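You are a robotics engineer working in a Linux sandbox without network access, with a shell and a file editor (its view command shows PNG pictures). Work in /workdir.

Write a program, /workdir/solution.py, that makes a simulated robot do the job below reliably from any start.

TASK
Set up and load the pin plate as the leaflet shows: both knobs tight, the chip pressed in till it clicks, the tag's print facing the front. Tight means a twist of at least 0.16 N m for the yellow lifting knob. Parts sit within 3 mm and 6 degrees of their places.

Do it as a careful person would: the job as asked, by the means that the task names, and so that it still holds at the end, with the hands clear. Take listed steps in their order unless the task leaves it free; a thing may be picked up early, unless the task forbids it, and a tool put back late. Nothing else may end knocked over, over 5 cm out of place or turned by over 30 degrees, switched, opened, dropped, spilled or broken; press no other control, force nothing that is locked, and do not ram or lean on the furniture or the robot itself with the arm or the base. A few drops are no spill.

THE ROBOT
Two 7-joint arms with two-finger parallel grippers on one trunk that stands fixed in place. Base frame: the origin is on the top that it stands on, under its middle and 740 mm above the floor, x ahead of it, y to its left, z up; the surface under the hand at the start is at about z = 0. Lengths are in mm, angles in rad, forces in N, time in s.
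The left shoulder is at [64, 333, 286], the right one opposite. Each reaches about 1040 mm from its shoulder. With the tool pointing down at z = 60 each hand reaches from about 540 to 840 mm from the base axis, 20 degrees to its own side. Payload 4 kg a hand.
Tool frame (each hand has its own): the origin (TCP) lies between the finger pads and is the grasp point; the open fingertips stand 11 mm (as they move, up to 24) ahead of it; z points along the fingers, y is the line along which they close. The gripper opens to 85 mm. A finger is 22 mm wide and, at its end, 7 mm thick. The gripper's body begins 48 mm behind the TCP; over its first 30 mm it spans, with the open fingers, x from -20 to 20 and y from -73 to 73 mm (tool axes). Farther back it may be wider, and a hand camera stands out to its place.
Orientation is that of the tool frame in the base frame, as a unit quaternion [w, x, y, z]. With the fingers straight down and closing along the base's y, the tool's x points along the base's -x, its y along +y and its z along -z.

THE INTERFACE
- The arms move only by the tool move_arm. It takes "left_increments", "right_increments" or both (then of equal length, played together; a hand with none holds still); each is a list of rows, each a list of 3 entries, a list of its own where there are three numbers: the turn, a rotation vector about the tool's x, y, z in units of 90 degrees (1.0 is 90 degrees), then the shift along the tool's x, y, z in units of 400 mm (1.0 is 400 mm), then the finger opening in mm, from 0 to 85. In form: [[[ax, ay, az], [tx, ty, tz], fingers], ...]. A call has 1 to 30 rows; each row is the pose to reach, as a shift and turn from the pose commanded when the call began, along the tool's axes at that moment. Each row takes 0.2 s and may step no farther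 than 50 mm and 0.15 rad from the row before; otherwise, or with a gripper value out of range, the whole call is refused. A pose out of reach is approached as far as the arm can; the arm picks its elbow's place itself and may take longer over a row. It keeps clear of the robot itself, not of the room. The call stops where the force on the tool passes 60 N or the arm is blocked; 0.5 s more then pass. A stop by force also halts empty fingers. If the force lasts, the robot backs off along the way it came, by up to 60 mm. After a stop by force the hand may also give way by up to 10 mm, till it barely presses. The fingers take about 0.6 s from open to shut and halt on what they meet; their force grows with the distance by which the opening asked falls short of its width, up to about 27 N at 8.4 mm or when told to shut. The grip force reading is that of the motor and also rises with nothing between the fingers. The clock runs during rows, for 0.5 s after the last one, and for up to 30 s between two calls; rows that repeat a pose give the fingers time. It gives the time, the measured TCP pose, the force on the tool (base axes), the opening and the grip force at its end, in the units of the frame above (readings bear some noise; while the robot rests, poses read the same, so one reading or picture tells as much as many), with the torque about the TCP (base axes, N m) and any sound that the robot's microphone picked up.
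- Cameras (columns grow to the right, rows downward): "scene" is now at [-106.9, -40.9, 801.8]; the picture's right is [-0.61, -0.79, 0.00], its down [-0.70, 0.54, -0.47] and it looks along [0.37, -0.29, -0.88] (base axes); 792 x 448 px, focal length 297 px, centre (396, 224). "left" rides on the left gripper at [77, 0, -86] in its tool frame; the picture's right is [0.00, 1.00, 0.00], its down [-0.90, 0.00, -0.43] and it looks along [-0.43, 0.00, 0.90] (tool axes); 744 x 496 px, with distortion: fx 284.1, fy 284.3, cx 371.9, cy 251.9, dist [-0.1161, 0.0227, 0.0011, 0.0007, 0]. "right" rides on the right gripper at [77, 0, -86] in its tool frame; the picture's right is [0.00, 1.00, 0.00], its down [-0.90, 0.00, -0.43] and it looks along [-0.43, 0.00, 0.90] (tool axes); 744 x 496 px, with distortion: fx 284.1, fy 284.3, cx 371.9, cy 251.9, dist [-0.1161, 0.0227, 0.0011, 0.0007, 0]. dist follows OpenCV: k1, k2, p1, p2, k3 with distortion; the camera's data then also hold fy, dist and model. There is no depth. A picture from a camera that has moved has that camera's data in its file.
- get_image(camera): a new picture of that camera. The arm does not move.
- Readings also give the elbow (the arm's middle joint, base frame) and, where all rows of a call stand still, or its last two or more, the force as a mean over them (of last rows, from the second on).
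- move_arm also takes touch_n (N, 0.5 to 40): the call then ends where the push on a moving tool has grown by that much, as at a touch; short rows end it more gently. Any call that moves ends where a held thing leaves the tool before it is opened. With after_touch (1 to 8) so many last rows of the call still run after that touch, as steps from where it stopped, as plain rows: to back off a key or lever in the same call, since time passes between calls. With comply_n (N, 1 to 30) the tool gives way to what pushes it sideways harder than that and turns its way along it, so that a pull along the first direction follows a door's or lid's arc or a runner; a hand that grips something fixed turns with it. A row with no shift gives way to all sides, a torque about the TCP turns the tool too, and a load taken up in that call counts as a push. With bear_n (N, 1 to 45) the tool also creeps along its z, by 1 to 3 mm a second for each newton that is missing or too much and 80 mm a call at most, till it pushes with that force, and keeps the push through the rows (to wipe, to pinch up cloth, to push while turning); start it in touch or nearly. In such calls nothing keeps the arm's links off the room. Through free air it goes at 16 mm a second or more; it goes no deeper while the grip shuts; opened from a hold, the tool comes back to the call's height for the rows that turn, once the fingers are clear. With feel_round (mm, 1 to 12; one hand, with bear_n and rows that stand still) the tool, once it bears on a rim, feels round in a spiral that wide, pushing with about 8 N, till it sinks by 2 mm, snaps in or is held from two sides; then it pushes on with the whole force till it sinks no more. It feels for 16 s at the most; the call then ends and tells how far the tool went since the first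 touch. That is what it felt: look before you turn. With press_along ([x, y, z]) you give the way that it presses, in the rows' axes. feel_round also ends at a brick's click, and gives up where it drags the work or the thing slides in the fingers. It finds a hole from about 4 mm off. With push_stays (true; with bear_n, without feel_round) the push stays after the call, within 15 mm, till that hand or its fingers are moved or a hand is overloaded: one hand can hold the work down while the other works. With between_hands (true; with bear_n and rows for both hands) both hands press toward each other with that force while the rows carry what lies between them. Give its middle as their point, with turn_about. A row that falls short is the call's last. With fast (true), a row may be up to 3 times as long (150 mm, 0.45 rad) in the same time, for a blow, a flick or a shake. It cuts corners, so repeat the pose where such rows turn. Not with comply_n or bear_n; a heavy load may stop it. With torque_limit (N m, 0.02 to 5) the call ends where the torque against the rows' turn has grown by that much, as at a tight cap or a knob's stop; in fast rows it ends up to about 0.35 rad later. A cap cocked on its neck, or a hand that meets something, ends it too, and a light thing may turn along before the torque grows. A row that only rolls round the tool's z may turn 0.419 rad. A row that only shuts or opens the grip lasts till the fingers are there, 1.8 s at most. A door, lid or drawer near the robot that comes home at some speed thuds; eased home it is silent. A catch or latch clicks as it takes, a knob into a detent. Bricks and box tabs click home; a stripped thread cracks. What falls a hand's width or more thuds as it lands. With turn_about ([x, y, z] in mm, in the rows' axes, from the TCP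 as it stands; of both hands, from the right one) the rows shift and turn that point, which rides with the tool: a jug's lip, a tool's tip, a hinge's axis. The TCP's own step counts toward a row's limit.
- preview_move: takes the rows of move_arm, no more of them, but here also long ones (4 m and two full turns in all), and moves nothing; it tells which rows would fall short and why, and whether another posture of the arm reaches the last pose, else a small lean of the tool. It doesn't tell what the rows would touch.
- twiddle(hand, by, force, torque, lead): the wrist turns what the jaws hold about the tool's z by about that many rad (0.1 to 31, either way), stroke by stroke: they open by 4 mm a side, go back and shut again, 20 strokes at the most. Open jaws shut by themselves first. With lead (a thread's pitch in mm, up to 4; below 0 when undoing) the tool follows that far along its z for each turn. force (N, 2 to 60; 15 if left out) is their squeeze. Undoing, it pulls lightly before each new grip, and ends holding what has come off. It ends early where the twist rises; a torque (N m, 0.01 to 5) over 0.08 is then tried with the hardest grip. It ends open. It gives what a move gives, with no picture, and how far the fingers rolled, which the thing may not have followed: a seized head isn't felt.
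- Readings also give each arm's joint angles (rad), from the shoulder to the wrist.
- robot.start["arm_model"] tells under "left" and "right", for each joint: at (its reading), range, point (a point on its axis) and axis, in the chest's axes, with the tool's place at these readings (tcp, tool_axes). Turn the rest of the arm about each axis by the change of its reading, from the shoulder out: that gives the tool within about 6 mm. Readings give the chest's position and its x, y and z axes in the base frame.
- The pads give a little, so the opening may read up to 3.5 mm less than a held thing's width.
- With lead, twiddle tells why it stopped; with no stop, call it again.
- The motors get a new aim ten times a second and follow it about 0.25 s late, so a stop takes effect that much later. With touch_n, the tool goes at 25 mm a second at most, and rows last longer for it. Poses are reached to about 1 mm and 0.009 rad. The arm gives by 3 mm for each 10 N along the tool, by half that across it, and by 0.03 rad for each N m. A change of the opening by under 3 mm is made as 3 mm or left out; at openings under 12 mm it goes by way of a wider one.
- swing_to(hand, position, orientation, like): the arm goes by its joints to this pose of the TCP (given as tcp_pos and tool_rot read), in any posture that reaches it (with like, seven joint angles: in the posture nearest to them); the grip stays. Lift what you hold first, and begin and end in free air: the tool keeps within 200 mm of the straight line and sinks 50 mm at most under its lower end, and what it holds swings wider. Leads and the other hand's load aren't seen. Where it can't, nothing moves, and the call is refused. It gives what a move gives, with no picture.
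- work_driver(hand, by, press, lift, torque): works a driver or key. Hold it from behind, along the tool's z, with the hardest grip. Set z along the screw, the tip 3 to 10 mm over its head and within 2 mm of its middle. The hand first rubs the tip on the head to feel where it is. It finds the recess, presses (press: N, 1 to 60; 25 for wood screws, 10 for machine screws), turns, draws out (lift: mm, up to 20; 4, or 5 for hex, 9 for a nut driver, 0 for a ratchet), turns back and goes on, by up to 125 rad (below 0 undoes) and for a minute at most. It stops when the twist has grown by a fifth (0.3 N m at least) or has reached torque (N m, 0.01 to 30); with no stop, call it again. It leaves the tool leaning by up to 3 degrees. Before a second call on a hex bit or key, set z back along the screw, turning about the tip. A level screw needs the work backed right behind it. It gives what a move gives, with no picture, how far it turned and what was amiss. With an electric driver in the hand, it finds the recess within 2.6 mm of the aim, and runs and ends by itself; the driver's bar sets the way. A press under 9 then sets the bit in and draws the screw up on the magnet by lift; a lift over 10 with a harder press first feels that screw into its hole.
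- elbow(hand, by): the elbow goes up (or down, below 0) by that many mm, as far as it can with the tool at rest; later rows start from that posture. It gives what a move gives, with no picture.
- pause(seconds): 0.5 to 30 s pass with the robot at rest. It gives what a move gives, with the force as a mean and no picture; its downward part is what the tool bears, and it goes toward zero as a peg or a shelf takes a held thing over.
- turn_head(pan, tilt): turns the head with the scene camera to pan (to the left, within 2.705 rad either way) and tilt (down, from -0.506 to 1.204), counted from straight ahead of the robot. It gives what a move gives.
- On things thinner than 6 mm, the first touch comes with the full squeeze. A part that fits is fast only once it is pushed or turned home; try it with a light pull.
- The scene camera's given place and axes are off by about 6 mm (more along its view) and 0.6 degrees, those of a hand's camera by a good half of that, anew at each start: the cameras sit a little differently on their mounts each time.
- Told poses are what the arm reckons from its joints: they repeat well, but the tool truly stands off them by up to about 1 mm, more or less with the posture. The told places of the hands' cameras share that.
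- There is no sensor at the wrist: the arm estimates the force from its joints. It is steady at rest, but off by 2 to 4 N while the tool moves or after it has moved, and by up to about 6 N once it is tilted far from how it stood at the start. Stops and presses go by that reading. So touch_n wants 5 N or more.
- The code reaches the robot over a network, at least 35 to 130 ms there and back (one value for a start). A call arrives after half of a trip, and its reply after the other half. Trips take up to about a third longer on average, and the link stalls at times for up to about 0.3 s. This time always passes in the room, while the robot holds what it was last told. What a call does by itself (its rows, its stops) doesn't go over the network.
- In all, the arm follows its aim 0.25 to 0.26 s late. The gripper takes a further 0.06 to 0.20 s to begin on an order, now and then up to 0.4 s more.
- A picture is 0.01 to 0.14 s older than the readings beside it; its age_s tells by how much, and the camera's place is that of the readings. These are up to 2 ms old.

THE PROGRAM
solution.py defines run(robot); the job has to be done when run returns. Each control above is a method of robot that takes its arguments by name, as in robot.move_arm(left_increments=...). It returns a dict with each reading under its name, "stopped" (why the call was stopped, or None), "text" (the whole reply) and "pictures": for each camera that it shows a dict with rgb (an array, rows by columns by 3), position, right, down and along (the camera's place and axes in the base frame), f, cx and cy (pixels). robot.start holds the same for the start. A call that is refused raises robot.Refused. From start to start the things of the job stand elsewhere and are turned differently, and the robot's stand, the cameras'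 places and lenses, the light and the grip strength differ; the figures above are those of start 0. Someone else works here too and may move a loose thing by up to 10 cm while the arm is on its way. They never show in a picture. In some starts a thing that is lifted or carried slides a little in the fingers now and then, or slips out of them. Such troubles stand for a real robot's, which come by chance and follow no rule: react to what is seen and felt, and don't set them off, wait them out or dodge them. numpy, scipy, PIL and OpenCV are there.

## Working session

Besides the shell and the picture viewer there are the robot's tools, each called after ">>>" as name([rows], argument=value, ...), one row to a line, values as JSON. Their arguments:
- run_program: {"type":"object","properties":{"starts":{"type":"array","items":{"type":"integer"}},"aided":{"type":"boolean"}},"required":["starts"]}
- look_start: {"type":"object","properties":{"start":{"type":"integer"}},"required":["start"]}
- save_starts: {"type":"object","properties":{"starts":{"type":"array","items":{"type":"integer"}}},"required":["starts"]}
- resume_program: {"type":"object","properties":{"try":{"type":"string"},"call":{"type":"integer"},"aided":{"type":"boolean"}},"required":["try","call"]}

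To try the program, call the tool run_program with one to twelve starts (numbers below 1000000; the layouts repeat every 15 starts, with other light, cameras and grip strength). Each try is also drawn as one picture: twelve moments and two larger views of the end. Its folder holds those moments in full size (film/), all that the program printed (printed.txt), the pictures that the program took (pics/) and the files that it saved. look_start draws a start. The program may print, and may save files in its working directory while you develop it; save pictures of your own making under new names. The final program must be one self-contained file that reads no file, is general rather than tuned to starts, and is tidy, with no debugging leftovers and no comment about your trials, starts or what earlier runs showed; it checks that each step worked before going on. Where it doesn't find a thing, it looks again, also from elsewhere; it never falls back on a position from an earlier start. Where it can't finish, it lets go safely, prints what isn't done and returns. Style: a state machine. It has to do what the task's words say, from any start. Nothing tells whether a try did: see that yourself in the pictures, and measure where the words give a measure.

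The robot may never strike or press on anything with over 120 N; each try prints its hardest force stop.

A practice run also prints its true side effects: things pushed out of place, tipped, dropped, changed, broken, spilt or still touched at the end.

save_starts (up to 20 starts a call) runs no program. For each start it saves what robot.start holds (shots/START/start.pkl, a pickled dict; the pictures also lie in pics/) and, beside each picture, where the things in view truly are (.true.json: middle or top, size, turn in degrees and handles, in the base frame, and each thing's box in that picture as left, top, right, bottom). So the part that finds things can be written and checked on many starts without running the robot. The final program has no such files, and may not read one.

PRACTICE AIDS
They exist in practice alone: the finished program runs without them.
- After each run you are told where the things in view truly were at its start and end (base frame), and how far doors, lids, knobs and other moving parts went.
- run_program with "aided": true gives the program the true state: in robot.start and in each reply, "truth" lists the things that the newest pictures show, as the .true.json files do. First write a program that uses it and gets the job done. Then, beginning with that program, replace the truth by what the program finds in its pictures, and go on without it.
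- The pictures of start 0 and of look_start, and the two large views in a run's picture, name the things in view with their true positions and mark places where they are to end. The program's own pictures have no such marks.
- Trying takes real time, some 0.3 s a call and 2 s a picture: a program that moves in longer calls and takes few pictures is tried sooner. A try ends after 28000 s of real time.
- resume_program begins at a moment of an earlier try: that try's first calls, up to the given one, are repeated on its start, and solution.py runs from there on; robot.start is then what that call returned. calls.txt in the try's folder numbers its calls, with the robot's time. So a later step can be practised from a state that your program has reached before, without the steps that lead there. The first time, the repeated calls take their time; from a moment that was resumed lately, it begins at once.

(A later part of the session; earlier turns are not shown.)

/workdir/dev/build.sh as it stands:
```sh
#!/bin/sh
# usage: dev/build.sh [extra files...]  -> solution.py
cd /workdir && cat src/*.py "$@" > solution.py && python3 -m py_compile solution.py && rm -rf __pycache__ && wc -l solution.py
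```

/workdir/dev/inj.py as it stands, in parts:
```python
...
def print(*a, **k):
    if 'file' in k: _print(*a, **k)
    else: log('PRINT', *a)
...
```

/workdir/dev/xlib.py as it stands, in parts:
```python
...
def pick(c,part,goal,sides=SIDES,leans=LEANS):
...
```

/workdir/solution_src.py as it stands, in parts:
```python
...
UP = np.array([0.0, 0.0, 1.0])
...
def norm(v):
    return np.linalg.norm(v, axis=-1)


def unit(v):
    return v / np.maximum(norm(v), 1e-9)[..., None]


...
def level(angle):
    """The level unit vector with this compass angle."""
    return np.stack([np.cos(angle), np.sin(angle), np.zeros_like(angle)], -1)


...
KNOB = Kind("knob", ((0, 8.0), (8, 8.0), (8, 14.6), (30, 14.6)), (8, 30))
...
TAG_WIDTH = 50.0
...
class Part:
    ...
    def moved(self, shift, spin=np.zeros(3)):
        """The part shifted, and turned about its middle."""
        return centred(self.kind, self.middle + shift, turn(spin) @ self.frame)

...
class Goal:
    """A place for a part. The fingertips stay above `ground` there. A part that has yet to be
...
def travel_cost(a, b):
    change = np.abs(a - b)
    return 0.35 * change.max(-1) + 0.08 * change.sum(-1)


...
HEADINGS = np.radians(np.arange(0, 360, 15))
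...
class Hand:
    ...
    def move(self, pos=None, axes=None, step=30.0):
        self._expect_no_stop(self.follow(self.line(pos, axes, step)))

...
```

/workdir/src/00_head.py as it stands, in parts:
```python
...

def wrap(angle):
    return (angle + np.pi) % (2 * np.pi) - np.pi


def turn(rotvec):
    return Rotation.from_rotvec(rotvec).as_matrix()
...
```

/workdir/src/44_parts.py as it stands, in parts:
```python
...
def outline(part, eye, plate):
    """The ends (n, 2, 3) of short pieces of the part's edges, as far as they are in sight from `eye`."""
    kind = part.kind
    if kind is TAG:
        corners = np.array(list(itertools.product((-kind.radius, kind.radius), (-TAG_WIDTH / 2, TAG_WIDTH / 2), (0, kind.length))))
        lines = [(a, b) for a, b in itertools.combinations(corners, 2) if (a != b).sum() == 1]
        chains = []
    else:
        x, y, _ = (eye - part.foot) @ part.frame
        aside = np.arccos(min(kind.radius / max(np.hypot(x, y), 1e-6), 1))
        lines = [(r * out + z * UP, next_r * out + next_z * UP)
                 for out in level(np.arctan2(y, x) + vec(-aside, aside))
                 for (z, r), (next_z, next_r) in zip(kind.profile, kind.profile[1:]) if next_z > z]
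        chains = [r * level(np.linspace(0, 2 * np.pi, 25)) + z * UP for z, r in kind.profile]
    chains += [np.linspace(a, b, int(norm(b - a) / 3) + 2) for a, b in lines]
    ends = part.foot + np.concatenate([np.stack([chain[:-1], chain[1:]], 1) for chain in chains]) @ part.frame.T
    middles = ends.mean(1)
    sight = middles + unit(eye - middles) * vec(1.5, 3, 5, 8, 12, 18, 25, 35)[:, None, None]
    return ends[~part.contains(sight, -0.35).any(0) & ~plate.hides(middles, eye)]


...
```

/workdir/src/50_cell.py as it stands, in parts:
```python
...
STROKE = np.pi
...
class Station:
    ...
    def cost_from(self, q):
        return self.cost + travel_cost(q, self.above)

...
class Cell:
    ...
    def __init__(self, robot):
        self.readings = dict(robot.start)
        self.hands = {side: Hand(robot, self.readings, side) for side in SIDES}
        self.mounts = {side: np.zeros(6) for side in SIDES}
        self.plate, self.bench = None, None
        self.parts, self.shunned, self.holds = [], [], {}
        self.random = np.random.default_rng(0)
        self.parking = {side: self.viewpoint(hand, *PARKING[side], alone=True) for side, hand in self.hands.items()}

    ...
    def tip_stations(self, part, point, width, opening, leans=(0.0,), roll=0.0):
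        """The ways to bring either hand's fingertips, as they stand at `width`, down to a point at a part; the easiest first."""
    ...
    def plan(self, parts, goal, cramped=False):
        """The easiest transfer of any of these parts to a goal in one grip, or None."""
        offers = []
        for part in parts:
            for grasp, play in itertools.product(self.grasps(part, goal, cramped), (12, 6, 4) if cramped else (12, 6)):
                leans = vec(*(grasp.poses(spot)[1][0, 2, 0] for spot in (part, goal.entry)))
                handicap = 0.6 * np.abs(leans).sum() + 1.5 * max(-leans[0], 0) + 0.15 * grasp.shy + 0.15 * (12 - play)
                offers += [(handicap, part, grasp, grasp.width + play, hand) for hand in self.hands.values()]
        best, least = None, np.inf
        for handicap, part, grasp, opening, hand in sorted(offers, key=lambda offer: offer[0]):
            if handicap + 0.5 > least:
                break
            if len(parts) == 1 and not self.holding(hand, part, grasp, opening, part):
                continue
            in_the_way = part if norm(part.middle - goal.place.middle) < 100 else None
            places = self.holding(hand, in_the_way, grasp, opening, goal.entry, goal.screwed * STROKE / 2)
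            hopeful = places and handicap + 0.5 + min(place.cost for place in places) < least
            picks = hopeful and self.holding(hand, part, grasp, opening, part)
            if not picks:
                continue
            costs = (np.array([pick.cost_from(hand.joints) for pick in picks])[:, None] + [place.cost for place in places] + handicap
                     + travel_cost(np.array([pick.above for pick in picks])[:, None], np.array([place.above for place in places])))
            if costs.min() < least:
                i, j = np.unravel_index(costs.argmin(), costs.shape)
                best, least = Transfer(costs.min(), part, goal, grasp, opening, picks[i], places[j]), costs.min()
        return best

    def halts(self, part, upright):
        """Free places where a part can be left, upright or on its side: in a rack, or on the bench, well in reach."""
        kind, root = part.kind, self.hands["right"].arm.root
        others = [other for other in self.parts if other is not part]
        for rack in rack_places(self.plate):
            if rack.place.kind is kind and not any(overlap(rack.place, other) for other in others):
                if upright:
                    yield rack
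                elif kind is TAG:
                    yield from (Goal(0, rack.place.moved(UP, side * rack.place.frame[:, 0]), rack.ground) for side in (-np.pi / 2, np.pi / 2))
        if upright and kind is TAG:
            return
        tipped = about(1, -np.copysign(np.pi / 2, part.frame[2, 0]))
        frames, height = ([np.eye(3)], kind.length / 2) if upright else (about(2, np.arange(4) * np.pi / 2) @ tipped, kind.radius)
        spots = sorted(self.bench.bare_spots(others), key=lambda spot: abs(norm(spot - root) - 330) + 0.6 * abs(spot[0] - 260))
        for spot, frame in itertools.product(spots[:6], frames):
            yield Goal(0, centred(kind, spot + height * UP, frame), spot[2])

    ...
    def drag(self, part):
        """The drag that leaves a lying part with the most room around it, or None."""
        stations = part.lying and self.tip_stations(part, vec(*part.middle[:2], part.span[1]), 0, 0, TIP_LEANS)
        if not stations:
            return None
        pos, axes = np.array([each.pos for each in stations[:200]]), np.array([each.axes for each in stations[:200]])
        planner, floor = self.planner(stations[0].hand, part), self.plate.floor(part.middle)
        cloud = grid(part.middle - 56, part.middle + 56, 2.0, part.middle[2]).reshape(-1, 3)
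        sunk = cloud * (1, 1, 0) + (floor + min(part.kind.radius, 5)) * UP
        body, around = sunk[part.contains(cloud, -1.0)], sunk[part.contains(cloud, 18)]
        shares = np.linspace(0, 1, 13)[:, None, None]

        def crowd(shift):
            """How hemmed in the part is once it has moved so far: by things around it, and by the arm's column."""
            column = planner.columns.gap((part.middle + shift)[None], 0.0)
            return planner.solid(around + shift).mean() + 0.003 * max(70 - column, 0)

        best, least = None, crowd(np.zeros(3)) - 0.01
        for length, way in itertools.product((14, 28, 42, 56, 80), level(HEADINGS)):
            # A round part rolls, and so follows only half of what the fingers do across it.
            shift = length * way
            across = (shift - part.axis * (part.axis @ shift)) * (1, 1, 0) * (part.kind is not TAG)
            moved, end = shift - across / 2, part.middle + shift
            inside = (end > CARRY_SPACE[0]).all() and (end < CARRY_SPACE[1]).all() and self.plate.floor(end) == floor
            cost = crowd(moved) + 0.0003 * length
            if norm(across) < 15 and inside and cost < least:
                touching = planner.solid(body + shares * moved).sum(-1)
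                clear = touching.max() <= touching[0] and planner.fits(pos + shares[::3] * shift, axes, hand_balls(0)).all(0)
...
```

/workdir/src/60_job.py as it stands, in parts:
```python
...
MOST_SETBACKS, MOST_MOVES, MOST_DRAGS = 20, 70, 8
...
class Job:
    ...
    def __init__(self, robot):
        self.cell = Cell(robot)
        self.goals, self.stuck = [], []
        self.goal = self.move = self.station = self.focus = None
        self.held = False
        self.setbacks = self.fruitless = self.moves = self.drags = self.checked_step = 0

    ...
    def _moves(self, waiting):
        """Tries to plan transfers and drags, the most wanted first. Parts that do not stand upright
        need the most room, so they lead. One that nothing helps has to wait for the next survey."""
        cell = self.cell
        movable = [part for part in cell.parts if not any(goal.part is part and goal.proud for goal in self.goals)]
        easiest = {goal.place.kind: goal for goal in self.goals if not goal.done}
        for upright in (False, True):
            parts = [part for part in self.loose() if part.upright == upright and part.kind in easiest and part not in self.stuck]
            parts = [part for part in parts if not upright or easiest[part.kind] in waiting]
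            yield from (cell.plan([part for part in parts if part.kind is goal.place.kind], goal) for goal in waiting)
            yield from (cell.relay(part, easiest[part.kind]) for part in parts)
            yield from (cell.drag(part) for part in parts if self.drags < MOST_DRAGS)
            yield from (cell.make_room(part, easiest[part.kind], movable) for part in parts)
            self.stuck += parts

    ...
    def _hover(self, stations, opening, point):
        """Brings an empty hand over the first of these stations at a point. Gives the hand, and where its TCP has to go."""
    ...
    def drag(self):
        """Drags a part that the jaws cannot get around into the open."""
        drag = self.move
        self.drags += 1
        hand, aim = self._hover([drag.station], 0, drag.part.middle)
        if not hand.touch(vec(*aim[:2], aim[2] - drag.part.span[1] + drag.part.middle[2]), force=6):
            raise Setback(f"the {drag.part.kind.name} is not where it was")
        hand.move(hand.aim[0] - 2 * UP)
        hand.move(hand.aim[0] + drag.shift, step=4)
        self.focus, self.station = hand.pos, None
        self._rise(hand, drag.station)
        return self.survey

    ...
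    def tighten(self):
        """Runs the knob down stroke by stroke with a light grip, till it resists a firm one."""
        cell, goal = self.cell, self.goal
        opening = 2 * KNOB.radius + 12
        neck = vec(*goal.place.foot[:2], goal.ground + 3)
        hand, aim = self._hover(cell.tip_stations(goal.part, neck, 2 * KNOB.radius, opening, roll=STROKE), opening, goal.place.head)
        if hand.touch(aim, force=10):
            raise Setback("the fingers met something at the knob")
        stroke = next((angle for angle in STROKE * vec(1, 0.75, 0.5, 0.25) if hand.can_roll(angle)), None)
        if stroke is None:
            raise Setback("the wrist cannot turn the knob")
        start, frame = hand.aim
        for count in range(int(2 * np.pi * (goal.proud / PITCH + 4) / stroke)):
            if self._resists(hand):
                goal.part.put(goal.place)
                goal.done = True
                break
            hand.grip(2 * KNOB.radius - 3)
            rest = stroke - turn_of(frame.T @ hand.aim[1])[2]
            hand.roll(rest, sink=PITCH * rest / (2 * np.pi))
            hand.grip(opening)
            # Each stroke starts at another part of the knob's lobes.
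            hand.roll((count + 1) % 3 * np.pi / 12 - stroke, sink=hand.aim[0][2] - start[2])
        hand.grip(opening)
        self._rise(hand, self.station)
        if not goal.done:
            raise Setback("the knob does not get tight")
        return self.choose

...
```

```bash
cd /workdir; dev/build.sh; awk 'length>130 {print FILENAME": "FNR": "length}' src/*.py; python3 -m pyflakes solution.py 2>&1 | head; cat dev/trace.py; cat dev/inj.py; cat dev/y2.py
```

```text
2051 solution.py
src/44_parts.py: 29: 131
src/50_cell.py: 261: 133
src/50_cell.py: 262: 131
src/50_cell.py: 277: 142
src/60_job.py: 308: 132
python3.13: No module named pyflakes


# ======== development tracing (not part of the final program)
import pickle, time, types
np.set_printoptions(precision=2, suppress=True, linewidth=250)
LOG = open('log.txt', 'a')
COUNT = [0]
def log(*a):
    print(*a, file=LOG, flush=True)
_print = print
def print(*a, **k):
    _print(*a, **k)
    if 'file' not in k: log('PRINT', *a)
def lean_of(ax): return np.degrees(np.arcsin(ax[2,0])),np.degrees(np.arctan2(ax[0,1],-ax[1,1]))
def show(t):
    return '%s %s%s->%s%s %s c%.1f open%.0f pick(l%.0f h%.0f) place(l%.0f h%.0f) foot%s'%(t.part.kind.name,t.part.middle.round(1),'' if t.part.upright else 'L' if abs(t.part.axis[2])<.5 else 'U',t.goal.place.middle.round(1),'' if t.goal.step else ' RELAY'+('' if t.goal.place.upright else ' lying'),t.pick.hand.side,t.cost,t.opening,*lean_of(t.pick.axes),*lean_of(t.place.axes),t.grasp.part.foot)
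TRUTH = [None]
def truth_near(p, d=45):
    t = TRUTH[0] or []; t = t['things'] if isinstance(t, dict) else t
    return [(o['name'], o['centre'], o['tilt'], o['yaw']) for o in t if norm(np.array(o['centre']) - p) < d and 'plate' not in o['name'] and 'rack' not in o['name']]
_call = Hand.call
def call(self, control, **a):
    r = _call(self, control, **a); COUNT[0] += 1
    if 'truth' in r: TRUTH[0] = r['truth']
    opts = {k: v for k, v in a.items() if k in ('touch_n', 'bear_n', 'feel_round', 'torque_limit')}
    rows = a.get(self.side + '_increments')
    extra = [l for l in r['text'].split('\n') if l and not l.startswith(('stopped', 'left_', 'right_', 'chest', 'head', 'clock', 'truth', 'left joints', 'right joints'))]
    if control == 'get_image':
        p = r['pictures'][self.side]
        log('    %d t%.0f picture %d' % (COUNT[0], self.readings['clock'], len(PICS)), self.side, 'truth', truth_near(self.pos - 20 * UP, 90) if len(truth_near(self.pos - 20 * UP, 90)) < 3 else '...')
        PICS.append(1)
        pickle.dump((self.side, p, types.SimpleNamespace(pos=self.pos, axes=self.axes, opening=self.opening, side=self.side), r.get('truth')), open('p%03d.pkl' % (len(PICS) - 1), 'wb'))
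    else:
        log('    %d t%.0f' % (COUNT[0], r['clock']), control[:5], self.side[0], len(rows) if rows else '', opts or '', 'pos', self.pos, 'F', self.force, 'T', np.array(self._read('ft_torque')), 'op', self.opening, 'gf', self._read('gripper_force'), 'q', self.joints if control == 'swing_to' or opts else '', r['stopped'] or '', ' | '.join(extra)[:300])
    return r
PICS = []
Hand.call = call
def traced(name):
    f = getattr(Job, name)
    def g(self):
        t0 = time.process_time()
        log(name.upper() + (' ' + show(self.move) if name == 'fetch' else ''))
        try:
            return f(self)
        finally:
            if name == 'survey':
                log('  plate', self.cell.plate, self.cell.mounts, self.cell.bench and self.cell.bench.leaflet)
                log('  parts', [(p.kind.name[:3], p.middle.round().astype(int).tolist(), round(p.axis[2])) for p in self.cell.parts])
                log('  done', [int(g.done) for g in self.goals], 'cpu %.1f' % (time.process_time() - t0))
            if name == 'choose':
                c = self.cell
                pickle.dump(dict(plate=(c.plate.origin, c.plate.yaw), mounts=c.mounts, bench=c.bench.__dict__, parts=[(p.kind.name, p.foot, p.frame) for p in c.parts],
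                    goals=[(g.place.kind.name, g.place.foot, g.done, c.parts.index(g.part) if g.part else None) for g in self.goals]), open('state%04d.pkl' % COUNT[0], 'wb'))
    g.__name__ = name
    setattr(Job, name, g)
for _n in 'survey choose fetch lift carry seat thread release drag press tighten recover leave'.split():
    if hasattr(Job, _n): traced(_n)
_bias = Cell.bias
def bias(self, hand, point):
    b = _bias(self, hand, point); log('  bias', b, 'at', point); return b
Cell.bias = bias
_sp = Job._sight_part
def sight_part(self, views, reach):
    was = self.move.part.middle
    try:
        return _sp(self, views, reach)
    finally:
        p = self.move.part
        log('  sighted', p.middle, 'moved', p.middle - was, 'score %.2f' % fit_resting(p, views[-1:], self.cell.plate, 1)[1], truth_near(was, 20))
Job._sight_part = sight_part
_sg = Job._sighting
def sighting(self, goal, views):
    r = _sg(self, goal, views)
    if len(views) == 1 or r[1] > 0.2: log('  sighting', goal.place.kind.name, goal.place.middle, 'score %.2f' % r[1], r[0].middle - goal.place.middle, truth_near(goal.place.middle, 20) if len(views) == 1 else '')
    return r
Job._sighting = sighting
_can = Hand.can_roll
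def can_roll(self, angle):
    COUNT[0] += 1
    r = _can(self, angle); log('    %d preview' % COUNT[0], angle, r); return r
Hand.can_roll = can_roll
BYNAME = {k.name: k for k in KINDS}
def restore(robot, run_name, call, state=None):
    st = pickle.load(open('/workdir/shots/0/start.pkl', 'rb'))
    r = robot.pause(seconds=0.5); COUNT[0] = call + 1
    st.update(r)
    try: robot.start = st
    except Exception: robot.start.update(st)
    J = Job(robot); c = J.cell
    s = pickle.load(open('/workdir/runs/%s/state%04d.pkl' % (run_name, state or call), 'rb'))
    c.plate = Plate(*s['plate']); c.mounts = s['mounts']; c.bench = Bench.__new__(Bench); c.bench.__dict__.update(s['bench'])
    c.parts = [Part(BYNAME[k], f, m) for k, f, m in s['parts']]
    G = leaflet_goals(c.plate)
    for k, f, done, i in s['goals']:
        g = min(G, key=lambda g: norm(g.place.foot - f)); g.done = done; g.part = None if i is None else c.parts[i]; J.goals.append(g)
    return J
def steps(J, state, until):
    while state and not until(state):
        try: state = state()
        except Setback as e:
            print(state.__name__, e); J.setbacks += 1; state = J.recover if J.setbacks < 3 else None
    return state


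# ======== development only: drops parts on purpose to practise the recovery
MOST_SETBACKS, MOST_MOVES = 40, 120
RATES = {PIN: 0.22, TAG: 0.5, CHIP: 0.4, KNOB: 0.35, BRASS: 0.25, ALUMINIUM: 0.25}
TIMES, MODES, FIRST, COUNT_FIRST = 1, ['lift', 'swing', 'swing', 'descent'], None, 0
INJ = dict(rng=None, mode=None, tried=[], n=0)
def print(*a, **k):
    if 'file' in k: _print(*a, **k)
    else: log('PRINT', *a)
def let_slip(hand, vel=np.zeros(3)):
    w = hand.opening; pos, axes = hand.aim
    poses = [(pos + vel * k, axes) for k in range(1, 6)]
    rows = hand.rows(poses)
    for r in rows[2:]: r[2] = min(w + 5, 85)
    hand.call('move_arm', **{hand.side + '_increments': rows}); hand.aim = poses[-1]
    hand.grip(0); INJ['mode'] = None; INJ['n'] += 1
    log('DROP', INJ['n'], INJ['what'], 'at', hand.pos)
    if norm(vel): hand.move(pos)
_lift = Job.lift
def lift(self):
    t, rng = self.move, INJ['rng']; hand = t.pick.hand
    INJ['mode'] = None
    if t.goal.step and INJ['tried'].count(id(t.goal)) < TIMES:
        INJ['tried'].append(id(t.goal))
        if rng.uniform() < RATES[t.part.kind]:
            INJ['mode'] = rng.choice(MODES); INJ['what'] = (t.part.kind.name, str(INJ['mode']))
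    if INJ['mode'] == 'lift':
        log('LIFT'); pos = hand.aim[0]
        hand.move(pos + 16 * UP, step=6); hand.move(pos + rng.uniform(16, t.pick.rise) * UP); let_slip(hand)
        hand.move(pos + t.pick.rise * UP); self._check_grip()
    return _lift(self)
Job.lift = lift
_swing = Hand.swing
def swing(self, q, splits=4):
    if INJ['mode'] == 'swing' and self.asked == 0:
        INJ['mode'] = None; a = self.joints; u = INJ['rng'].uniform(0.1, 0.85)
        _swing(self, a + u * (q - a))
        way = self.arm.forward(a + (u + 0.05) * (q - a))[0][7] - self.pos
        let_slip(self, unit(way * (1, 1, 0)) * INJ['rng'].uniform(5, 16))
    _swing(self, q, splits)
Hand.swing = swing
_touch = Hand.touch
def touch(self, pos, axes=None, force=8.0):
    if INJ['mode'] == 'descent' and self.asked == 0:
        self.move(self.aim[0] + INJ['rng'].uniform(0, 0.6) * (pos - self.aim[0])); let_slip(self)
    return _touch(self, pos, axes, force)
Hand.touch = touch
SEEN_TRUTH = {}
_picture = Cell.picture
def picture(self, hand):
    v = _picture(self, hand)
    t = TRUTH[0] or []; t = t['things'] if isinstance(t, dict) else t
    for o in t: SEEN_TRUTH[(o['name'], *o['centre'])] = o
    return v
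Cell.picture = picture
_survey = Job.survey
def survey(self):
    SEEN_TRUTH.clear()
    try: return _survey(self)
    finally:
        for o in SEEN_TRUTH.values():
            if o['centre'][1] > 190: continue
            near = min(self.cell.parts, key=lambda p: norm(p.middle - o['centre']), default=None)
            d = norm(near.middle - o['centre']) if near else 99
            if d > 4 or o['tilt'] > 3:
                log('  TRUE', o['name'], o['centre'], 'tilt', o['tilt'], 'yaw', o['yaw'], 'MISSED' if d > 4 else 'found', '%.1f' % d, near and near.axis)
Job.survey = survey
def run(robot):
    INJ['rng'] = np.random.default_rng(int(np.asarray(robot.start['pictures']['scene']['rgb'], np.int64).sum()))
    J = Job(robot)
    if FIRST:
        _goals = leaflet_goals
        def goals(plate):
            G = _goals(plate); F = [g for g in G if g.place.kind in FIRST]
            for i in INJ['rng'].permutation(len(F))[:COUNT_FIRST]: F[i].step = 0.5
            return G
        globals()['leaflet_goals'] = goals
        _choose = Job.choose
        def choose(self):
            return _choose(self) if self.checked_step == 0.5 else self.leave
        Job.choose = choose
    J.run()
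    _print('drops', INJ['n'], 'setbacks', J.setbacks, 'done', ''.join(str(int(g.done)) for g in J.goals))

# development only: lays parts into awkward places and lets the job rescue them
RATES = dict.fromkeys(KINDS, 0)
MOST_SETBACKS = 10
def spots(rng, c):
    while True:
        kind = rng.choice(WHAT)
        where = rng.choice(WHERE)
        local = {'gap': vec(rng.uniform(-30, 80), rng.choice([-1, 1]) * rng.uniform(170, 218)),
                 'side': vec(rng.choice([-1, 1]) * rng.uniform(101, 112), rng.uniform(-160, 160)),
                 'edge': vec(rng.uniform(85, 110), rng.uniform(-160, 160))}[where]
        yaw = rng.uniform(0, 2 * np.pi) if where != 'side' else np.pi / 2 + rng.normal(0, 0.15)
        yield kind, c.plate.at(local, 0), yaw
WHAT, WHERE, ROUNDS = [TAG, TAG, KNOB, CHIP], ['gap', 'gap', 'side', 'edge'], 3
def run(robot):
    INJ['rng'] = rng = np.random.default_rng(int(np.asarray(robot.start['pictures']['scene']['rgb'], np.int64).sum()))
    J = Job(robot); c = J.cell; J.survey(); res = []
    S = spots(rng, c)
    for n in range(ROUNDS):
        for kind, xy, yaw in itertools.islice(S, 30):
            goal = Goal(0, centred(kind, xy + (32 + kind.radius) * UP, about(2, yaw) @ about(1, np.pi / 2)), 32)
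            c.holds = {}
            t = c.plan([p for p in J.loose() if p.kind is kind and p.upright][:3], goal)
            if t and t.cost < 6: break
        else: break
        J.move = t
        try:
            J.fetch(); J.lift(); J.carry(); h = t.place.hand
            h.move(t.place.pos); h.grip(t.grasp.width + 1.5 * 2); h.grip(t.opening); J._rise(h, t.place); J.held = False
        except Setback as e: log('PRINT setup failed', e)
        c.parts.remove(t.part)
        log('DROP', n, kind.name, 'at', xy, 'local', c.plate.local(xy), 'yaw %.0f' % np.degrees(yaw))
        J.focus, J.station, J.fruitless, J.setbacks, J.drags = xy, None, 1, 0, 0
        state = J.recover
        while state:
            if state == J.choose and not J._missing(kind) and all(p.upright and not p.leaning for p in J.loose() if p.kind is kind): break
            if state == J.fetch and J.move.goal.step: state = None; break
            try: state = state()
            except Setback as e:
                print(state.__name__, e); J.setbacks += 1; J.fruitless += 1; state = J.recover if J.setbacks < 4 else None
        res.append((kind.name, bool(state), J.setbacks, J.drags))
        if not state: break
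    _print(res)
```

```bash
cd /workdir; grep -n -i "drag" runs/029_start48/log.txt | head -40; ls runs/029_start48 | head -30; cat dev/ev.sh; cat dev/verify.py; cat dev/tw.py
```

```text
230:DRAG
293:DRAG
356:DRAG
419:DRAG
482:DRAG
545:DRAG
608:DRAG
671:DRAG
calls.txt
film
film.png
log.txt
p000.pkl
p001.pkl
p002.pkl
p003.pkl
p004.pkl
p005.pkl
p006.pkl
p007.pkl
p008.pkl
p009.pkl
p010.pkl
p011.pkl
p012.pkl
p013.pkl
p014.pkl
p015.pkl
p016.pkl
p017.pkl
p018.pkl
p019.pkl
p020.pkl
p021.pkl
p022.pkl
p023.pkl
p024.pkl
p025.pkl
#!/bin/sh
# usage: dev/ev.sh RUN  -> events of each start of a run
for d in /workdir/runs/$1_start*; do echo "== $d"; grep -E "^(DROP|PRINT|  TRUE|DRAG${2:+|$2})" $d/log.txt | grep -v -e "Not done" -e leaflet -e "soft jaw" -e "data chip.*tilt 180.*found" | uniq | cut -c1-${W:-165}; done
# per start: close crops of the last survey (tag front, chip, knobs, whole plate), and logged twist/click
exec(open('/workdir/dev/rlib.py').read())
rows=[]
for d in sorted(glob.glob('/workdir/runs/%s_start*'%sys.argv[1])):
    run=d.split('/')[-1];ids,call=surveys(run)[-1]
    J=load_job(run,call+1);c=J.cell;V,_=load_views(run,ids,c)
    G={}
    for g in J.goals: G.setdefault(g.place.kind,[]).append(g.place)
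    def best(p,want,others):
        ok=[v for v in V if v.sample(p.middle[None,None])[1].all() and in_sight(p.head-4*UP+p.frame[:,0]*2,v.origin,others,2)] or V
        return max(ok,key=lambda v:unit(v.origin-p.middle)@unit(want)/norm(v.origin-p.middle))
    allp=[g.place for g in J.goals];ims=[]
    for p,want,r in [(G[TAG][0],vec(1,0,0.3),40),(G[CHIP][0],vec(0,0,1),32),(G[KNOB][0],vec(0,1,0.6),32),(G[KNOB][1],vec(0,1,.6),32)]:
        ims.append(crop(best(p,want,[o for o in allp if o is not p]),p.middle,r,150))
    mid=c.plate.at((0,0),40);ims.append(crop(min(V,key=lambda v:norm((v.origin-mid)[:2]-(90,0))),mid,190,150))
    im=np.hstack(ims).astype(np.uint8).copy();cv2.putText(im,run[9:],(2,16),0,0.6,(255,0,0),2);rows.append(im)
    L=open(d+'/log.txt').read()
    tw=[]
    for blk in L.split('\nTIGHTEN\n')[1:]:
        blk=re.split(r'\n[A-Z]',blk)[0];T=[float(m.split()[2]) for m in re.findall(r' T \[([^\]]*)\]',blk)];tw.append('%.2f'%max(T[-8:]))
    zs=[round(fit(p.moved(3*UP),V,c.plate,np.diag([1.2,1.2,4.]))[0].middle[2]-p.middle[2],1) for p in G[KNOB]+G[CHIP]]
    t=read_tag(G[TAG][0],V,c.plate)
    print(run,'twist',tw,'snaps',len(re.findall('snap',L)),'over home (knob,knob,chip)',*zs,'print contrast %.2f'%lettering(G[TAG][0],V,c.plate),'stops',re.findall(r'hardest[^|]*',L)[-1:])
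save('v.png',tile(rows,2))
import re,sys,glob
for d in sorted(glob.glob('/workdir/runs/%s_start*'%sys.argv[1])):
    L=open(d+'/log.txt').read()
    for blk in L.split('\nTIGHTEN\n')[1:]:
        blk=re.split(r'\n[A-Z]',blk)[0]
        R=re.findall(r'move_ (\w) (\d+) .*?pos \[([^\]]*)\].* T \[([^\]]*)\] op ([\d.]+) gf ([\d.]+)',blk)
        print(d[-7:],R[0][0],len(R),' '.join('%.2f/%.0f/%.0f'%(float(r[3].split()[2]),float(r[4]),float(r[5])) for r in R[-13:-1]))
```

```bash
cd /workdir; sed -n 205,260p runs/029_start48/log.txt | cut -c1-260; grep -A9 "^DRAG" runs/029_start4[59]/log.txt runs/029_start5*/log.txt | grep move_ | cut -c1-200 | head -40
```

```text
    168 t394 swing r   pos [ 133.1 -694.2  334. ] F [ 0.9 -1.7  1.7] T [ 0.38  0.18 -0.03] op 85.1 gf 0.0 q [-1.33  0.15  0.05  1.61 -0.01  1.39 -0.36]  
    169 t396 move_ l 2  pos [405.8 413.7 334.5] F [ 0.5 -1.3  1.1] T [ 0.04  0.01 -0.38] op 85.1 gf 0.1 q   
    170 t398 swing l   pos [368.7 134.  399. ] F [-1.4  0.5  0. ] T [-0.19  0.06 -0.16] op 85.1 gf 0.2 q [ 1.63 -0.02  1.02  1.58  0.06  1.42  2.36]  
    171 t400 swing l   pos [198.1 -98.  287.2] F [-0.6 -1.4  0.3] T [ 0.14  0.13 -0.04] op 85.1 gf 0.2 q [ 1.56  0.39  0.53  1.49 -0.28  1.36  1.98]  
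    172 t400 picture 52 left truth []
    173 t402 swing l   pos [ 262.8 -253.   193.3] F [-0.3 -1.4  1.3] T [ 0.2  -0.05 -0.31] op 85.1 gf 0.0 q [ 1.05  0.77 -0.03  1.14 -0.34  1.19  1.49]  
    174 t402 picture 53 left truth []
    175 t409 swing l   pos [257.5 -15.6 297.7] F [-1.8  0.2  1.3] T [-0.05 -0.19 -0.2 ] op 85.1 gf 0.1 q [ 1.14  0.17  0.07  1.7   0.02  1.18 -0.37]  
    176 t409 picture 54 left truth []
    177 t414 swing l   pos [ 175.8 -184.2  133.7] F [-1.6 -0.3  1. ] T [-0.04  0.02 -0.1 ] op 85.1 gf 0.1 q [ 1.35  0.68  0.01  1.47 -0.01  1.   -1.94]  
    178 t414 picture 55 left truth []
    179 t427 swing l   pos [ 181.1 -184.5  133.6] F [-0.9 -1.1  0.8] T [ 0.12  0.08 -0.26] op 85.1 gf 0.0 q [ 1.31  0.68 -0.05  1.47  0.04  0.99  2.38]  
    180 t427 picture 56 left truth []
    181 t432 swing l   pos [ 172.3 -206.2  133.5] F [-0.1  0.1  1.9] T [-0.08  0.06  0.01] op 85.1 gf 0.0 q [ 1.34  0.72 -0.03  1.38  0.02  1.04  0.98]  
    182 t432 picture 57 left truth []
    183 t437 swing l   pos [ 194.  -197.3  134. ] F [-0.5 -0.3 -0.1] T [-0.08  0.12 -0.15] op 85.1 gf 0.0 q [ 1.33  0.71  0.03  1.4  -0.02  1.03 -0.34]  
    184 t437 picture 58 left truth []
  sighting chip [ 265.87 -261.3    22.28] score 0.26 [-0.82  0.07 -0.9 ] 
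  plate Plate(origin=array([ 199.76, -389.24,   -0.22]), yaw=np.float64(-0.0008768793824815912)) {'right': array([-2.18,  1.3 ,  6.06,  0.  ,  0.  ,  0.  ]), 'left': array([ 2.51,  2.63, -6.11, -0.  ,  0.01,  0.01])} (array([ -51.41, -401.8 ,   -0.22]), np.flo
  parts [('pin', [214, -667, 25], 1), ('pin', [214, -631, 25], 1), ('pin', [250, -667, 25], 1), ('pin', [250, -631, 25], 1), ('pin', [286, -667, 25], 1), ('pin', [286, -631, 25], 1), ('pin', [214, -147, 25], 1), ('pin', [214, -111, 25], 1), ('pin', [250, -147,
  done [0, 0, 0, 0, 0, 0, 0, 0, 0, 0, 0, 0, 0, 0, 0, 0, 0, 0, 0, 0] cpu 16.6
  TRUE green order tag [182.0, -198.0, 7.0] tilt 90 yaw 161.0 found 1.8 [-0.33 -0.94  0.01]
  TRUE blue data chip [308.0, -333.0, 10.0] tilt 180 yaw -157.0 found 1.2 [0. 0. 1.]
  TRUE leaflet [-142.0, -397.0, 133.0] tilt 0 yaw 86.0 MISSED 277.5 [0. 0. 1.]
CHOOSE
DRAG
    185 t469 move_ l 2  pos [ 194.  -197.3  133.8] F [-0.4 -0.3 -0.2] T [-0.1   0.13 -0.15] op 0.0 gf 29.4 q   
    186 t470 swing l   pos [ 181.3 -197.1  105.6] F [1.  0.5 1.9] T [ 0.08  0.2  -0.12] op 0.0 gf 29.4 q [ 1.35  0.74  0.    1.44 -0.    0.96 -0.29]  
    187 t470 picture 59 left truth [('nest pin', [214.0, -148.0, 25.0], 0, 90.0), ('green order tag', [182.0, -198.0, 7.0], 90, 161.0)]
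  bias [-0.78 -0.13  0.1 ] at [ 181.62 -197.05    5.49]
    188 t471 move_ l 1  pos [ 181.5 -197.3  106. ] F [1.2 0.3 1.8] T [ 0.1   0.24 -0.12] op 0.0 gf 29.4 q   
    189 t476 move_ l 20 {'touch_n': 6} pos [ 181.2 -197.    33.9] F [-1.2  0.8  3.2] T [-0.3  -0.24 -0.08] op 0.0 gf 29.4 q [ 1.34  0.85  0.    1.49  0.    0.8  -0.3 ] stopped in row 20 (left hand): the force on the tool changed by as much as was asked; the co
    190 t476 move_ l 1  pos [ 181.2 -197.1   33.6] F [-1.4  1.3  5.6] T [-0.31 -0.21 -0.11] op 0.0 gf 29.0 q   
    191 t481 move_ l 20  pos [ 103.7 -176.5   31.6] F [ 0.2 -2.2  1.9] T [ 0.28  0.14 -0.2 ] op 0.0 gf 29.1 q   
    192 t482 move_ l 3  pos [ 103.6 -176.5   51.7] F [ 0.  -0.7  0.9] T [-0.02  0.27 -0.28] op 0.0 gf 29.3 q   
    193 t484 move_ l 4  pos [ 180.9 -196.5  105.4] F [-1.4  0.6  0.8] T [-0.28 -0.08 -0.29] op 0.0 gf 28.9 q   
SURVEY
    194 t489 swing l   pos [416.5  52.9 376.9] F [-1.2 -0.4  0.4] T [-0.13 -0.19 -0.24] op 0.0 gf 28.9 q [1.49 0.17 0.73 1.56 0.22 1.21 1.22]  
    195 t494 swing l   pos [405.4 413.4 333.8] F [ 0.2 -1.6  1.3] T [ 0.17  0.06 -0.32] op 0.0 gf 29.4 q [ 1.75 -0.43  1.56  1.68  0.43  1.47  2.73]  
    196 t495 move_ r 2  pos [ 133.3 -694.1  333.8] F [ 0.7 -1.9  2. ] T [ 0.34  0.19 -0.02] op 85.1 gf 0.1 q   
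    197 t500 swing r   pos [ 148.  -648.   307.8] F [0.4 0.  0.2] T [0.08 0.11 0.01] op 85.1 gf 0.1 q [-1.11  0.07  0.12  1.78  0.08  1.3  -1.76]  
    198 t500 picture 60 right truth []
    199 t504 swing r   pos [  88.6 -503.3  294.1] F [-0.8 -2.   1.4] T [ 0.28 -0.19  0.05] op 85.1 gf 0.1 q [-1.43 -0.31 -0.01  2.15  0.    1.3  -0.68]  
    200 t504 picture 61 right truth []
    201 t508 swing r   pos [ 262.4 -399.7  243.7] F [-2.   0.5  0.9] T [-0.1  -0.38  0.1 ] op 85.1 gf 0.0 q [-0.38 -0.15 -0.04  2.21 -0.    1.08  0.35]  
    202 t508 picture 62 right truth []
    203 t510 swing r   pos [ 271.6 -275.6  258.8] F [-1.4 -1.   0. ] T [ 0.15 -0.19  0.12] op 85.1 gf 0.2 q [ 0.11 -0.02 -0.19  2.06  0.04  1.27  0.21]  
    204 t510 picture 63 right truth []
    205 t513 swing r   pos [ 271.3 -410.6  178.6] F [-0.8  1.9  1. ] T [-0.37 -0.02 -0.03] op 85.1 gf 0.1 q [-0.4   0.12  0.08  2.23 -0.09  0.96 -0.34]  
    206 t513 picture 64 right truth []
    207 t516 swing r   pos [ 230.9 -650.7  303.8] F [-2.6  1.4 -1.9] T [-0.39 -0.36  0.04] op 85.1 gf 0.1 q [-1.    0.14  0.09  1.71 -0.01  1.28  0.4 ]  
    208 t516 picture 65 right truth []
    209 t519 swing r   pos [ 355.4 -293.3  252.7] F [-1.  -3.3  0.6] T [ 0.57 -0.12  0.19] op 85.1 gf 0.1 q [-0.85 -0.04 -0.81  2.09 -0.18  0.97 -0.42]  
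    210 t522 swing r   pos [ 121.9 -138.4  133.7] F [-0.9  1.6 -0.3] T [-0.24 -0.18  0.11] op 85.1 gf 0.1 q [-0.78 -0.26 -1.75  2.47 -0.42  0.67 -1.16]  
    211 t522 picture 66 right truth []
    212 t527 swing r   pos [ 141.8 -158.1  134.6] F [-0.9 -1.1 -0.4] T [ 0.   -0.07  0.09] op 85.1 gf 0.1 q [-0.09  0.43 -1.54  2.49  0.65  0.75  0.14]  
```

```bash
cd /workdir; cp -r src dev/src_bak30; python3 - <<'E'
import re
def sub(f,a,b):
    s=open(f).read(); assert s.count(a)==1,(f,a,s.count(a)); open(f,'w').write(s.replace(a,b))
C='src/50_cell.py';J='src/60_job.py'
sub(C,'''        self.parts, self.shunned, self.holds = [], [], {}
''','''        self.parts, self.shunned, self.drags, self.holds = [], [], [], {}
''')
sub(C,'''        """The drag that leaves a lying part with the most room around it, or None."""
''','''        """The drag that leaves a lying part with the most room around it, or None.
        It does not go the way of an earlier one that left the part where it was."""
''')
sub(C,'''        best, least = None, crowd(np.zeros(3)) - 0.01
        for length, way in itertools.product((14, 28, 42, 56, 80), level(HEADINGS)):
''','''        failed = [unit(drag.shift) for drag in self.drags if norm(drag.part.middle - part.middle) < 5]
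        ways = [way for way in level(HEADINGS) if all(way @ other < 0.9 for other in failed)]
        best, least = None, crowd(np.zeros(3)) - 0.01
        for length, way in itertools.product((14, 28, 42, 56, 80), ways):
''')
sub(J,'''        self.setbacks = self.fruitless = self.moves = self.drags = self.checked_step = 0''','''        self.setbacks = self.fruitless = self.moves = self.checked_step = 0''')
sub(J,'''if self.drags < MOST_DRAGS)''','''if len(cell.drags) < MOST_DRAGS)''')
sub(J,'''        self.drags += 1
''','''        self.cell.drags.append(drag)
''')
sub(J,'''        hand.move(hand.aim[0] - 2 * UP)
        hand.move(hand.aim[0] + drag.shift, step=4)''','''        hand.move(hand.aim[0] - 3.5 * UP)
        hand.move(hand.aim[0] + drag.shift, step=4)''')
# long lines
sub('src/44_parts.py','''        corners = np.array(list(itertools.product((-kind.radius, kind.radius), (-TAG_WIDTH / 2, TAG_WIDTH / 2), (0, kind.length))))
''','''        corners = np.array(list(itertools.product((-1, 1), (-1, 1), (0, 1)))) * (kind.radius, TAG_WIDTH / 2, kind.length)
''')
sub(C,'''            costs = (np.array([pick.cost_from(hand.joints) for pick in picks])[:, None] + [place.cost for place in places] + handicap
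                     + travel_cost(np.array([pick.above for pick in picks])[:, None], np.array([place.above for place in places])))
''','''            starts, ends = (np.array([station.above for station in stations]) for stations in (picks, places))
            costs = np.add.outer([pick.cost_from(hand.joints) for pick in picks], [place.cost for place in places])
            costs += handicap + travel_cost(starts[:, None], ends)
''')
sub(C,'''                    yield from (Goal(0, rack.place.moved(UP, side * rack.place.frame[:, 0]), rack.ground) for side in (-np.pi / 2, np.pi / 2))
''','''                    for side in (-np.pi / 2, np.pi / 2):
                        yield Goal(0, rack.place.moved(UP, side * rack.place.frame[:, 0]), rack.ground)
''')
sub(J,'''        hand, aim = self._hover(cell.tip_stations(goal.part, neck, 2 * KNOB.radius, opening, roll=STROKE), opening, goal.place.head)
''','''        stations = cell.tip_stations(goal.part, neck, 2 * KNOB.radius, opening, roll=STROKE)
        hand, aim = self._hover(stations, opening, goal.place.head)
''')
s=open('dev/y2.py').read().replace("J.focus, J.station, J.fruitless, J.setbacks, J.drags = xy, None, 1, 0, 0","J.focus, J.station, J.fruitless, J.setbacks, c.drags = xy, None, 1, 0, []").replace("J.setbacks, J.drags))","J.setbacks, len(c.drags)))")
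open('dev/y2.py','w').write(s)
E
dev/build.sh dev/trace.py dev/inj.py dev/y2.py; awk 'length>125 {print FILENAME": "FNR": "length}' src/*.py
python3 - <<'E'
import ast,re,glob
src=''.join(open(f).read() for f in sorted(glob.glob('/workdir/src/*.py')))
t=ast.parse(src)
names=set()
for n in ast.walk(t):
    if isinstance(n,(ast.FunctionDef,ast.ClassDef)): names.add(n.name)
    if isinstance(n,ast.Name) and isinstance(n.ctx,ast.Store): names.add(n.id)
    if isinstance(n,ast.alias): names.add(n.asname or n.name)
    if isinstance(n,ast.Attribute) and isinstance(n.ctx,ast.Store): names.add(n.attr)
print([n for n in names if len(re.findall(r'\b%s\b'%re.escape(n),src))<2])
# unused locals / args
for f in ast.walk(t):
    if isinstance(f,ast.FunctionDef):
        st={n.id for n in ast.walk(f) if isinstance(n,ast.Name) and isinstance(n.ctx,ast.Store)}|{a.arg for a in f.args.args}
        ld={n.id for n in ast.walk(f) if isinstance(n,ast.Name) and isinstance(n.ctx,ast.Load)}
        u=st-ld-{'_','self'}
        if u: print(f.name,u)
E
```

```text
2286 solution.py
src/20_plan.py: 19: 126
src/20_plan.py: 76: 127
src/25_grasp.py: 18: 126
src/25_grasp.py: 34: 128
src/25_grasp.py: 41: 127
src/44_parts.py: 206: 128
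src/44_parts.py: 216: 126
src/50_cell.py: 171: 126
src/50_cell.py: 210: 129
src/50_cell.py: 215: 126
src/50_cell.py: 221: 127
src/50_cell.py: 283: 130
src/50_cell.py: 284: 127
src/60_job.py: 129: 130
['wrap']
```

```bash
cd /workdir; grep -l "wrap(" dev/*.py | head; python3 - <<'E'
f='/workdir/src/00_head.py'
s=open(f).read()
s=s.replace('''def wrap(angle):
    return (angle + np.pi) % (2 * np.pi) - np.pi


''','')
open(f,'w').write(s)
E
dev/build.sh dev/trace.py dev/inj.py dev/y2.py
```

```text
dev/sol_026.py
2282 solution.py
```

>>> run_program(starts=[48,58], aided=true)

```text
start 48: the program ran to its end; ended at 535 s after 197 calls; force stops 0; side effects: none; picture: runs/030_start48/film.png
truly, at the start (base frame, mm): nest pin middle [286.0, -668.0, 25.0], turned 90.0 degrees; nest pin middle [286.0, -632.0, 25.0], turned 90.0 degrees; nest pin middle [250.0, -668.0, 25.0], turned 90.0 degrees; nest pin middle [286.0, -148.0, 25.0], turned 90.0 degrees; nest pin middle [286.0, -112.0, 25.0], turned 90.0 degrees; nest pin middle [250.0, -148.0, 25.0], turned 90.0 degrees; nest pin middle [250.0, -632.0, 25.0], turned 90.0 degrees; nest pin middle [214.0, -668.0, 25.0], turned 90.0 degrees; nest pin middle [214.0, -632.0, 25.0], turned 90.0 degrees; nest pin middle [250.0, -112.0, 25.0], turned 90.0 degrees; nest pin middle [214.0, -148.0, 25.0], turned 90.0 degrees; nest pin middle [214.0, -112.0, 25.0], turned 90.0 degrees; brass billet middle [4.0, -665.0, 30.0], turned -39.0 degrees; aluminium billet middle [251.0, 5.0, 30.0], turned 170.0 degrees; aluminium billet middle [142.0, -773.0, 30.0], turned 99.0 degrees; brass billet middle [76.0, -226.0, 30.0], turned -35.0 degrees
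truly, at the end (base frame, mm): nest pin middle [286.0, -668.0, 25.0], turned 90.0 degrees; nest pin middle [286.0, -632.0, 25.0], turned 90.0 degrees; nest pin middle [250.0, -668.0, 25.0], turned 90.0 degrees; nest pin middle [286.0, -148.0, 25.0], turned 90.0 degrees; nest pin middle [286.0, -112.0, 25.0], turned 90.0 degrees; nest pin middle [250.0, -148.0, 25.0], turned 90.0 degrees; nest pin middle [250.0, -632.0, 25.0], turned 90.0 degrees; nest pin middle [214.0, -668.0, 25.0], turned 90.0 degrees; nest pin middle [214.0, -632.0, 25.0], turned 90.0 degrees; nest pin middle [250.0, -112.0, 25.0], turned 90.0 degrees; nest pin middle [214.0, -148.0, 25.0], turned 90.0 degrees; nest pin middle [214.0, -112.0, 25.0], turned 90.0 degrees; brass billet middle [4.0, -665.0, 30.0], turned -39.0 degrees; aluminium billet middle [251.0, 5.0, 30.0], turned 170.0 degrees; aluminium billet middle [142.0, -773.0, 30.0], turned 99.0 degrees; brass billet middle [76.0, -226.0, 30.0], turned -35.0 degrees
[('tag', False, 0, 3)]

start 58: the program ran to its end; ended at 771 s after 349 calls; force stops 0; side effects: none; picture: runs/030_start58/film.png
truly, at the start (base frame, mm): nest pin middle [286.0, -668.0, 25.0], turned 90.0 degrees; nest pin middle [286.0, -632.0, 25.0], turned 90.0 degrees; nest pin middle [250.0, -668.0, 25.0], turned 90.0 degrees; nest pin middle [286.0, -148.0, 25.0], turned 90.0 degrees; nest pin middle [286.0, -112.0, 25.0], turned 90.0 degrees; nest pin middle [250.0, -148.0, 25.0], turned 90.0 degrees; nest pin middle [250.0, -632.0, 25.0], turned 90.0 degrees; nest pin middle [214.0, -668.0, 25.0], turned 90.0 degrees; nest pin middle [214.0, -632.0, 25.0], turned 90.0 degrees; nest pin middle [250.0, -112.0, 25.0], turned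 90.0 degrees; nest pin middle [214.0, -148.0, 25.0], turned 90.0 degrees; nest pin middle [214.0, -112.0, 25.0], turned 90.0 degrees; brass billet middle [344.0, -493.0, 30.0], turned 9.0 degrees; aluminium billet middle [253.0, -5.0, 30.0], turned -113.0 degrees; aluminium billet middle [257.0, -781.0, 30.0], turned -120.0 degrees; brass billet middle [160.0, 38.0, 30.0], turned 20.0 degrees
truly, at the end (base frame, mm): nest pin middle [286.0, -668.0, 25.0], turned 90.0 degrees; nest pin middle [286.0, -632.0, 25.0], turned 90.0 degrees; nest pin middle [250.0, -668.0, 25.0], turned 90.0 degrees; nest pin middle [286.0, -148.0, 25.0], turned 90.0 degrees; nest pin middle [286.0, -112.0, 25.0], turned 90.0 degrees; nest pin middle [250.0, -148.0, 25.0], turned 90.0 degrees; nest pin middle [250.0, -632.0, 25.0], turned 90.0 degrees; nest pin middle [214.0, -668.0, 25.0], turned 90.0 degrees; nest pin middle [214.0, -632.0, 25.0], turned 90.0 degrees; nest pin middle [250.0, -112.0, 25.0], turned 90.0 degrees; nest pin middle [214.0, -148.0, 25.0], turned 90.0 degrees; nest pin middle [214.0, -112.0, 25.0], turned 90.0 degrees; brass billet middle [344.0, -493.0, 30.0], turned 9.0 degrees; aluminium billet middle [253.0, -5.0, 30.0], turned -113.0 degrees; aluminium billet middle [257.0, -781.0, 30.0], turned -120.0 degrees; brass billet middle [160.0, 38.0, 30.0], turned 20.0 degrees
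[('knob', True, 0, 0), ('tag', True, 0, 0), ('knob', True, 0, 0)]
```

```bash
cd /workdir; W=220 dev/ev.sh 030 FETCH; grep -A7 "^DRAG" runs/030_start48/log.txt | grep move_ | cut -c1-170
```

```text
== /workdir/runs/030_start48
FETCH tag [ 169.4 -649.2   26.8]->[ 222.1 -578.7   33.3] RELAY lying right c3.5 open62 pick(l45 h-0) place(l-45 h40) foot[-12.  -0.  43.]
PRINT setup failed the right arm fell short: stopped in row 2 (right hand): the held thing left the tool; the commanded pose is now the measured one
DROP 0 tag at [ 222.07 -578.7    -0.19] local [  22.55 -189.44] yaw 40
  TRUE green order tag [199.0, -582.0, 8.0] tilt 83 yaw 111.0 found 1.7 [ 0.36 -0.93 -0.12]
DRAG
  TRUE green order tag [196.0, -584.0, 7.0] tilt 84 yaw 112.0 found 1.2 [ 0.39 -0.91 -0.12]
DRAG
  TRUE green order tag [194.0, -584.0, 7.0] tilt 84 yaw 115.0 found 1.9 [ 0.43 -0.89 -0.12]
DRAG
  TRUE green order tag [193.0, -584.0, 7.0] tilt 82 yaw 115.0 found 1.7 [ 0.41 -0.9  -0.12]
== /workdir/runs/030_start58
FETCH knob [ 105.1 -193.6   14.7]->[ 306.4 -451.5   46.3] RELAY lying left c3.3 open41 pick(l34 h-150) place(l-56 h75) foot[-8. -0. 29.]
DROP 0 knob at [ 306.36 -451.47   -0.33] local [106.69 -60.65] yaw 75
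  TRUE yellow lifting knob [314.0, -419.0, 15.0] tilt 90 yaw -111.0 found 0.9 [ 0.93 -0.37  0.  ]
FETCH knob [ 314.3 -419.5   14.3]L->[ 352.  -344.    14.3] RELAY lying right c2.2 open41 pick(l-11 h-22) place(l-11 h-90) foot[-19.  -0.  16.]
FETCH knob [ 352.3 -345.    14.3]L->[ 352.  -344.    14.7] RELAY right c3.7 open41 pick(l34 h91) place(l-56 h15) foot[16. -0. 26.]
FETCH tag [ 169.5 -650.7   26.7]->[ 285.8 -234.3   33.2] RELAY lying right c5.7 open62 pick(l-34 h180) place(l56 h-34) foot[13. -0. 55.]
DROP 1 tag at [ 285.8  -234.29   -0.33] local [ 86.   156.52] yaw 146
  TRUE green order tag [303.0, -204.0, 2.0] tilt 90 yaw -105.0 found 1.3 [ 0.97 -0.25  0.  ]
FETCH tag [ 303.4 -204.9    1.2]L->[ 169.5 -650.7   26.7] RELAY right c4.0 open62 pick(l34 h165) place(l-56 h180) foot[26. -0. 44.]
FETCH knob [ 352.1 -344.5   14.7]->[ 290.5 -309.8   46.3] RELAY lying left c3.6 open41 pick(l56 h-120) place(l-34 h110) foot[-16.  -0.  26.]
DROP 2 knob at [ 290.47 -309.79   -0.33] local [90.71 81.02] yaw 110
  TRUE yellow lifting knob [339.0, -279.0, 15.0] tilt 180 yaw -101.0 found 1.3 [ 0.  0. -1.]
  TRUE green order tag [170.0, -650.0, 27.0] tilt 180 yaw -90.0 found 0.9 [ 0.  0. -1.]
FETCH tag [ 169.5 -650.7   26.7]U->[ 352.  -400.     1.2] RELAY lying right c4.6 open62 pick(l-45 h-0) place(l45 h-90) foot[-14.  -0.  16.]
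FETCH tag [ 351.6 -400.7    1.2]L->[ 169.5 -650.7   26.7] RELAY right c5.7 open62 pick(l-34 h-89) place(l56 h180) foot[-26.  -0.  44.]
FETCH knob [ 338.1 -279.9   14.7]U->[ 352.  -400.    14.3] RELAY lying right c3.6 open41 pick(l56 h-120) place(l-34 h-90) foot[11. -0.  8.]
FETCH knob [ 352.4 -401.4   14.3]L->[ 352.  -400.    14.7] RELAY left c3.5 open41 pick(l56 h-91) place(l-34 h135) foot[ 8. -0. 29.]
    78 t203 move_ r 2  pos [ 133.7 -693.8  333.9] F [-1.5  0.4 -0.1] T [-0.07 -0.22 -0.01] op 0.0 gf 32.6 q   
    81 t206 move_ r 1  pos [ 195.8 -573.5  106.9] F [-0.7 -0.5  1.7] T [ 0.04 -0.16  0.13] op 0.0 gf 32.9 q   
    82 t211 move_ r 19 {'touch_n': 6} pos [ 195.3 -573.4   35.1] F [-0.7 -0.4  3.2] T [ 0.01 -0.18 -0.02] op 0.0 gf 33.0 q [-1.1   0.55 -0.01  2.32 -0.04  0.36 -0.18] sto
    118 t327 move_ r 2  pos [ 133.6 -694.   334. ] F [-0.8  0.6 -2.3] T [-0.17  0.01 -0.04] op 0.0 gf 33.2 q   
    121 t331 move_ r 1  pos [ 192.3 -575.   106.5] F [-0.4 -2.   1. ] T [ 0.25 -0.19  0.18] op 0.0 gf 32.7 q   
    122 t336 move_ r 19 {'touch_n': 6} pos [ 192.3 -575.1   34.6] F [-1.   0.8  2.2] T [-0.24 -0.09  0.02] op 0.0 gf 32.9 q [-1.09  0.55  0.01  2.32 -0.06  0.36 -0.16] st
    158 t451 move_ r 2  pos [ 133.5 -694.2  334.1] F [ 1.7 -0.6 -1.1] T [-0.02  0.24 -0.01] op 0.0 gf 30.5 q   
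    161 t455 move_ r 1  pos [ 190.1 -574.2  106.8] F [-1.3 -1.7  1.3] T [ 0.17 -0.25 -0.14] op 0.0 gf 30.5 q   
    162 t460 move_ r 19 {'touch_n': 6} pos [ 190.4 -574.2   34.3] F [-0.7  1.3  2.5] T [-0.29 -0.02 -0.03] op 0.0 gf 30.7 q [-1.12  0.55 -0.03  2.33  0.    0.35 -0.21] st
```

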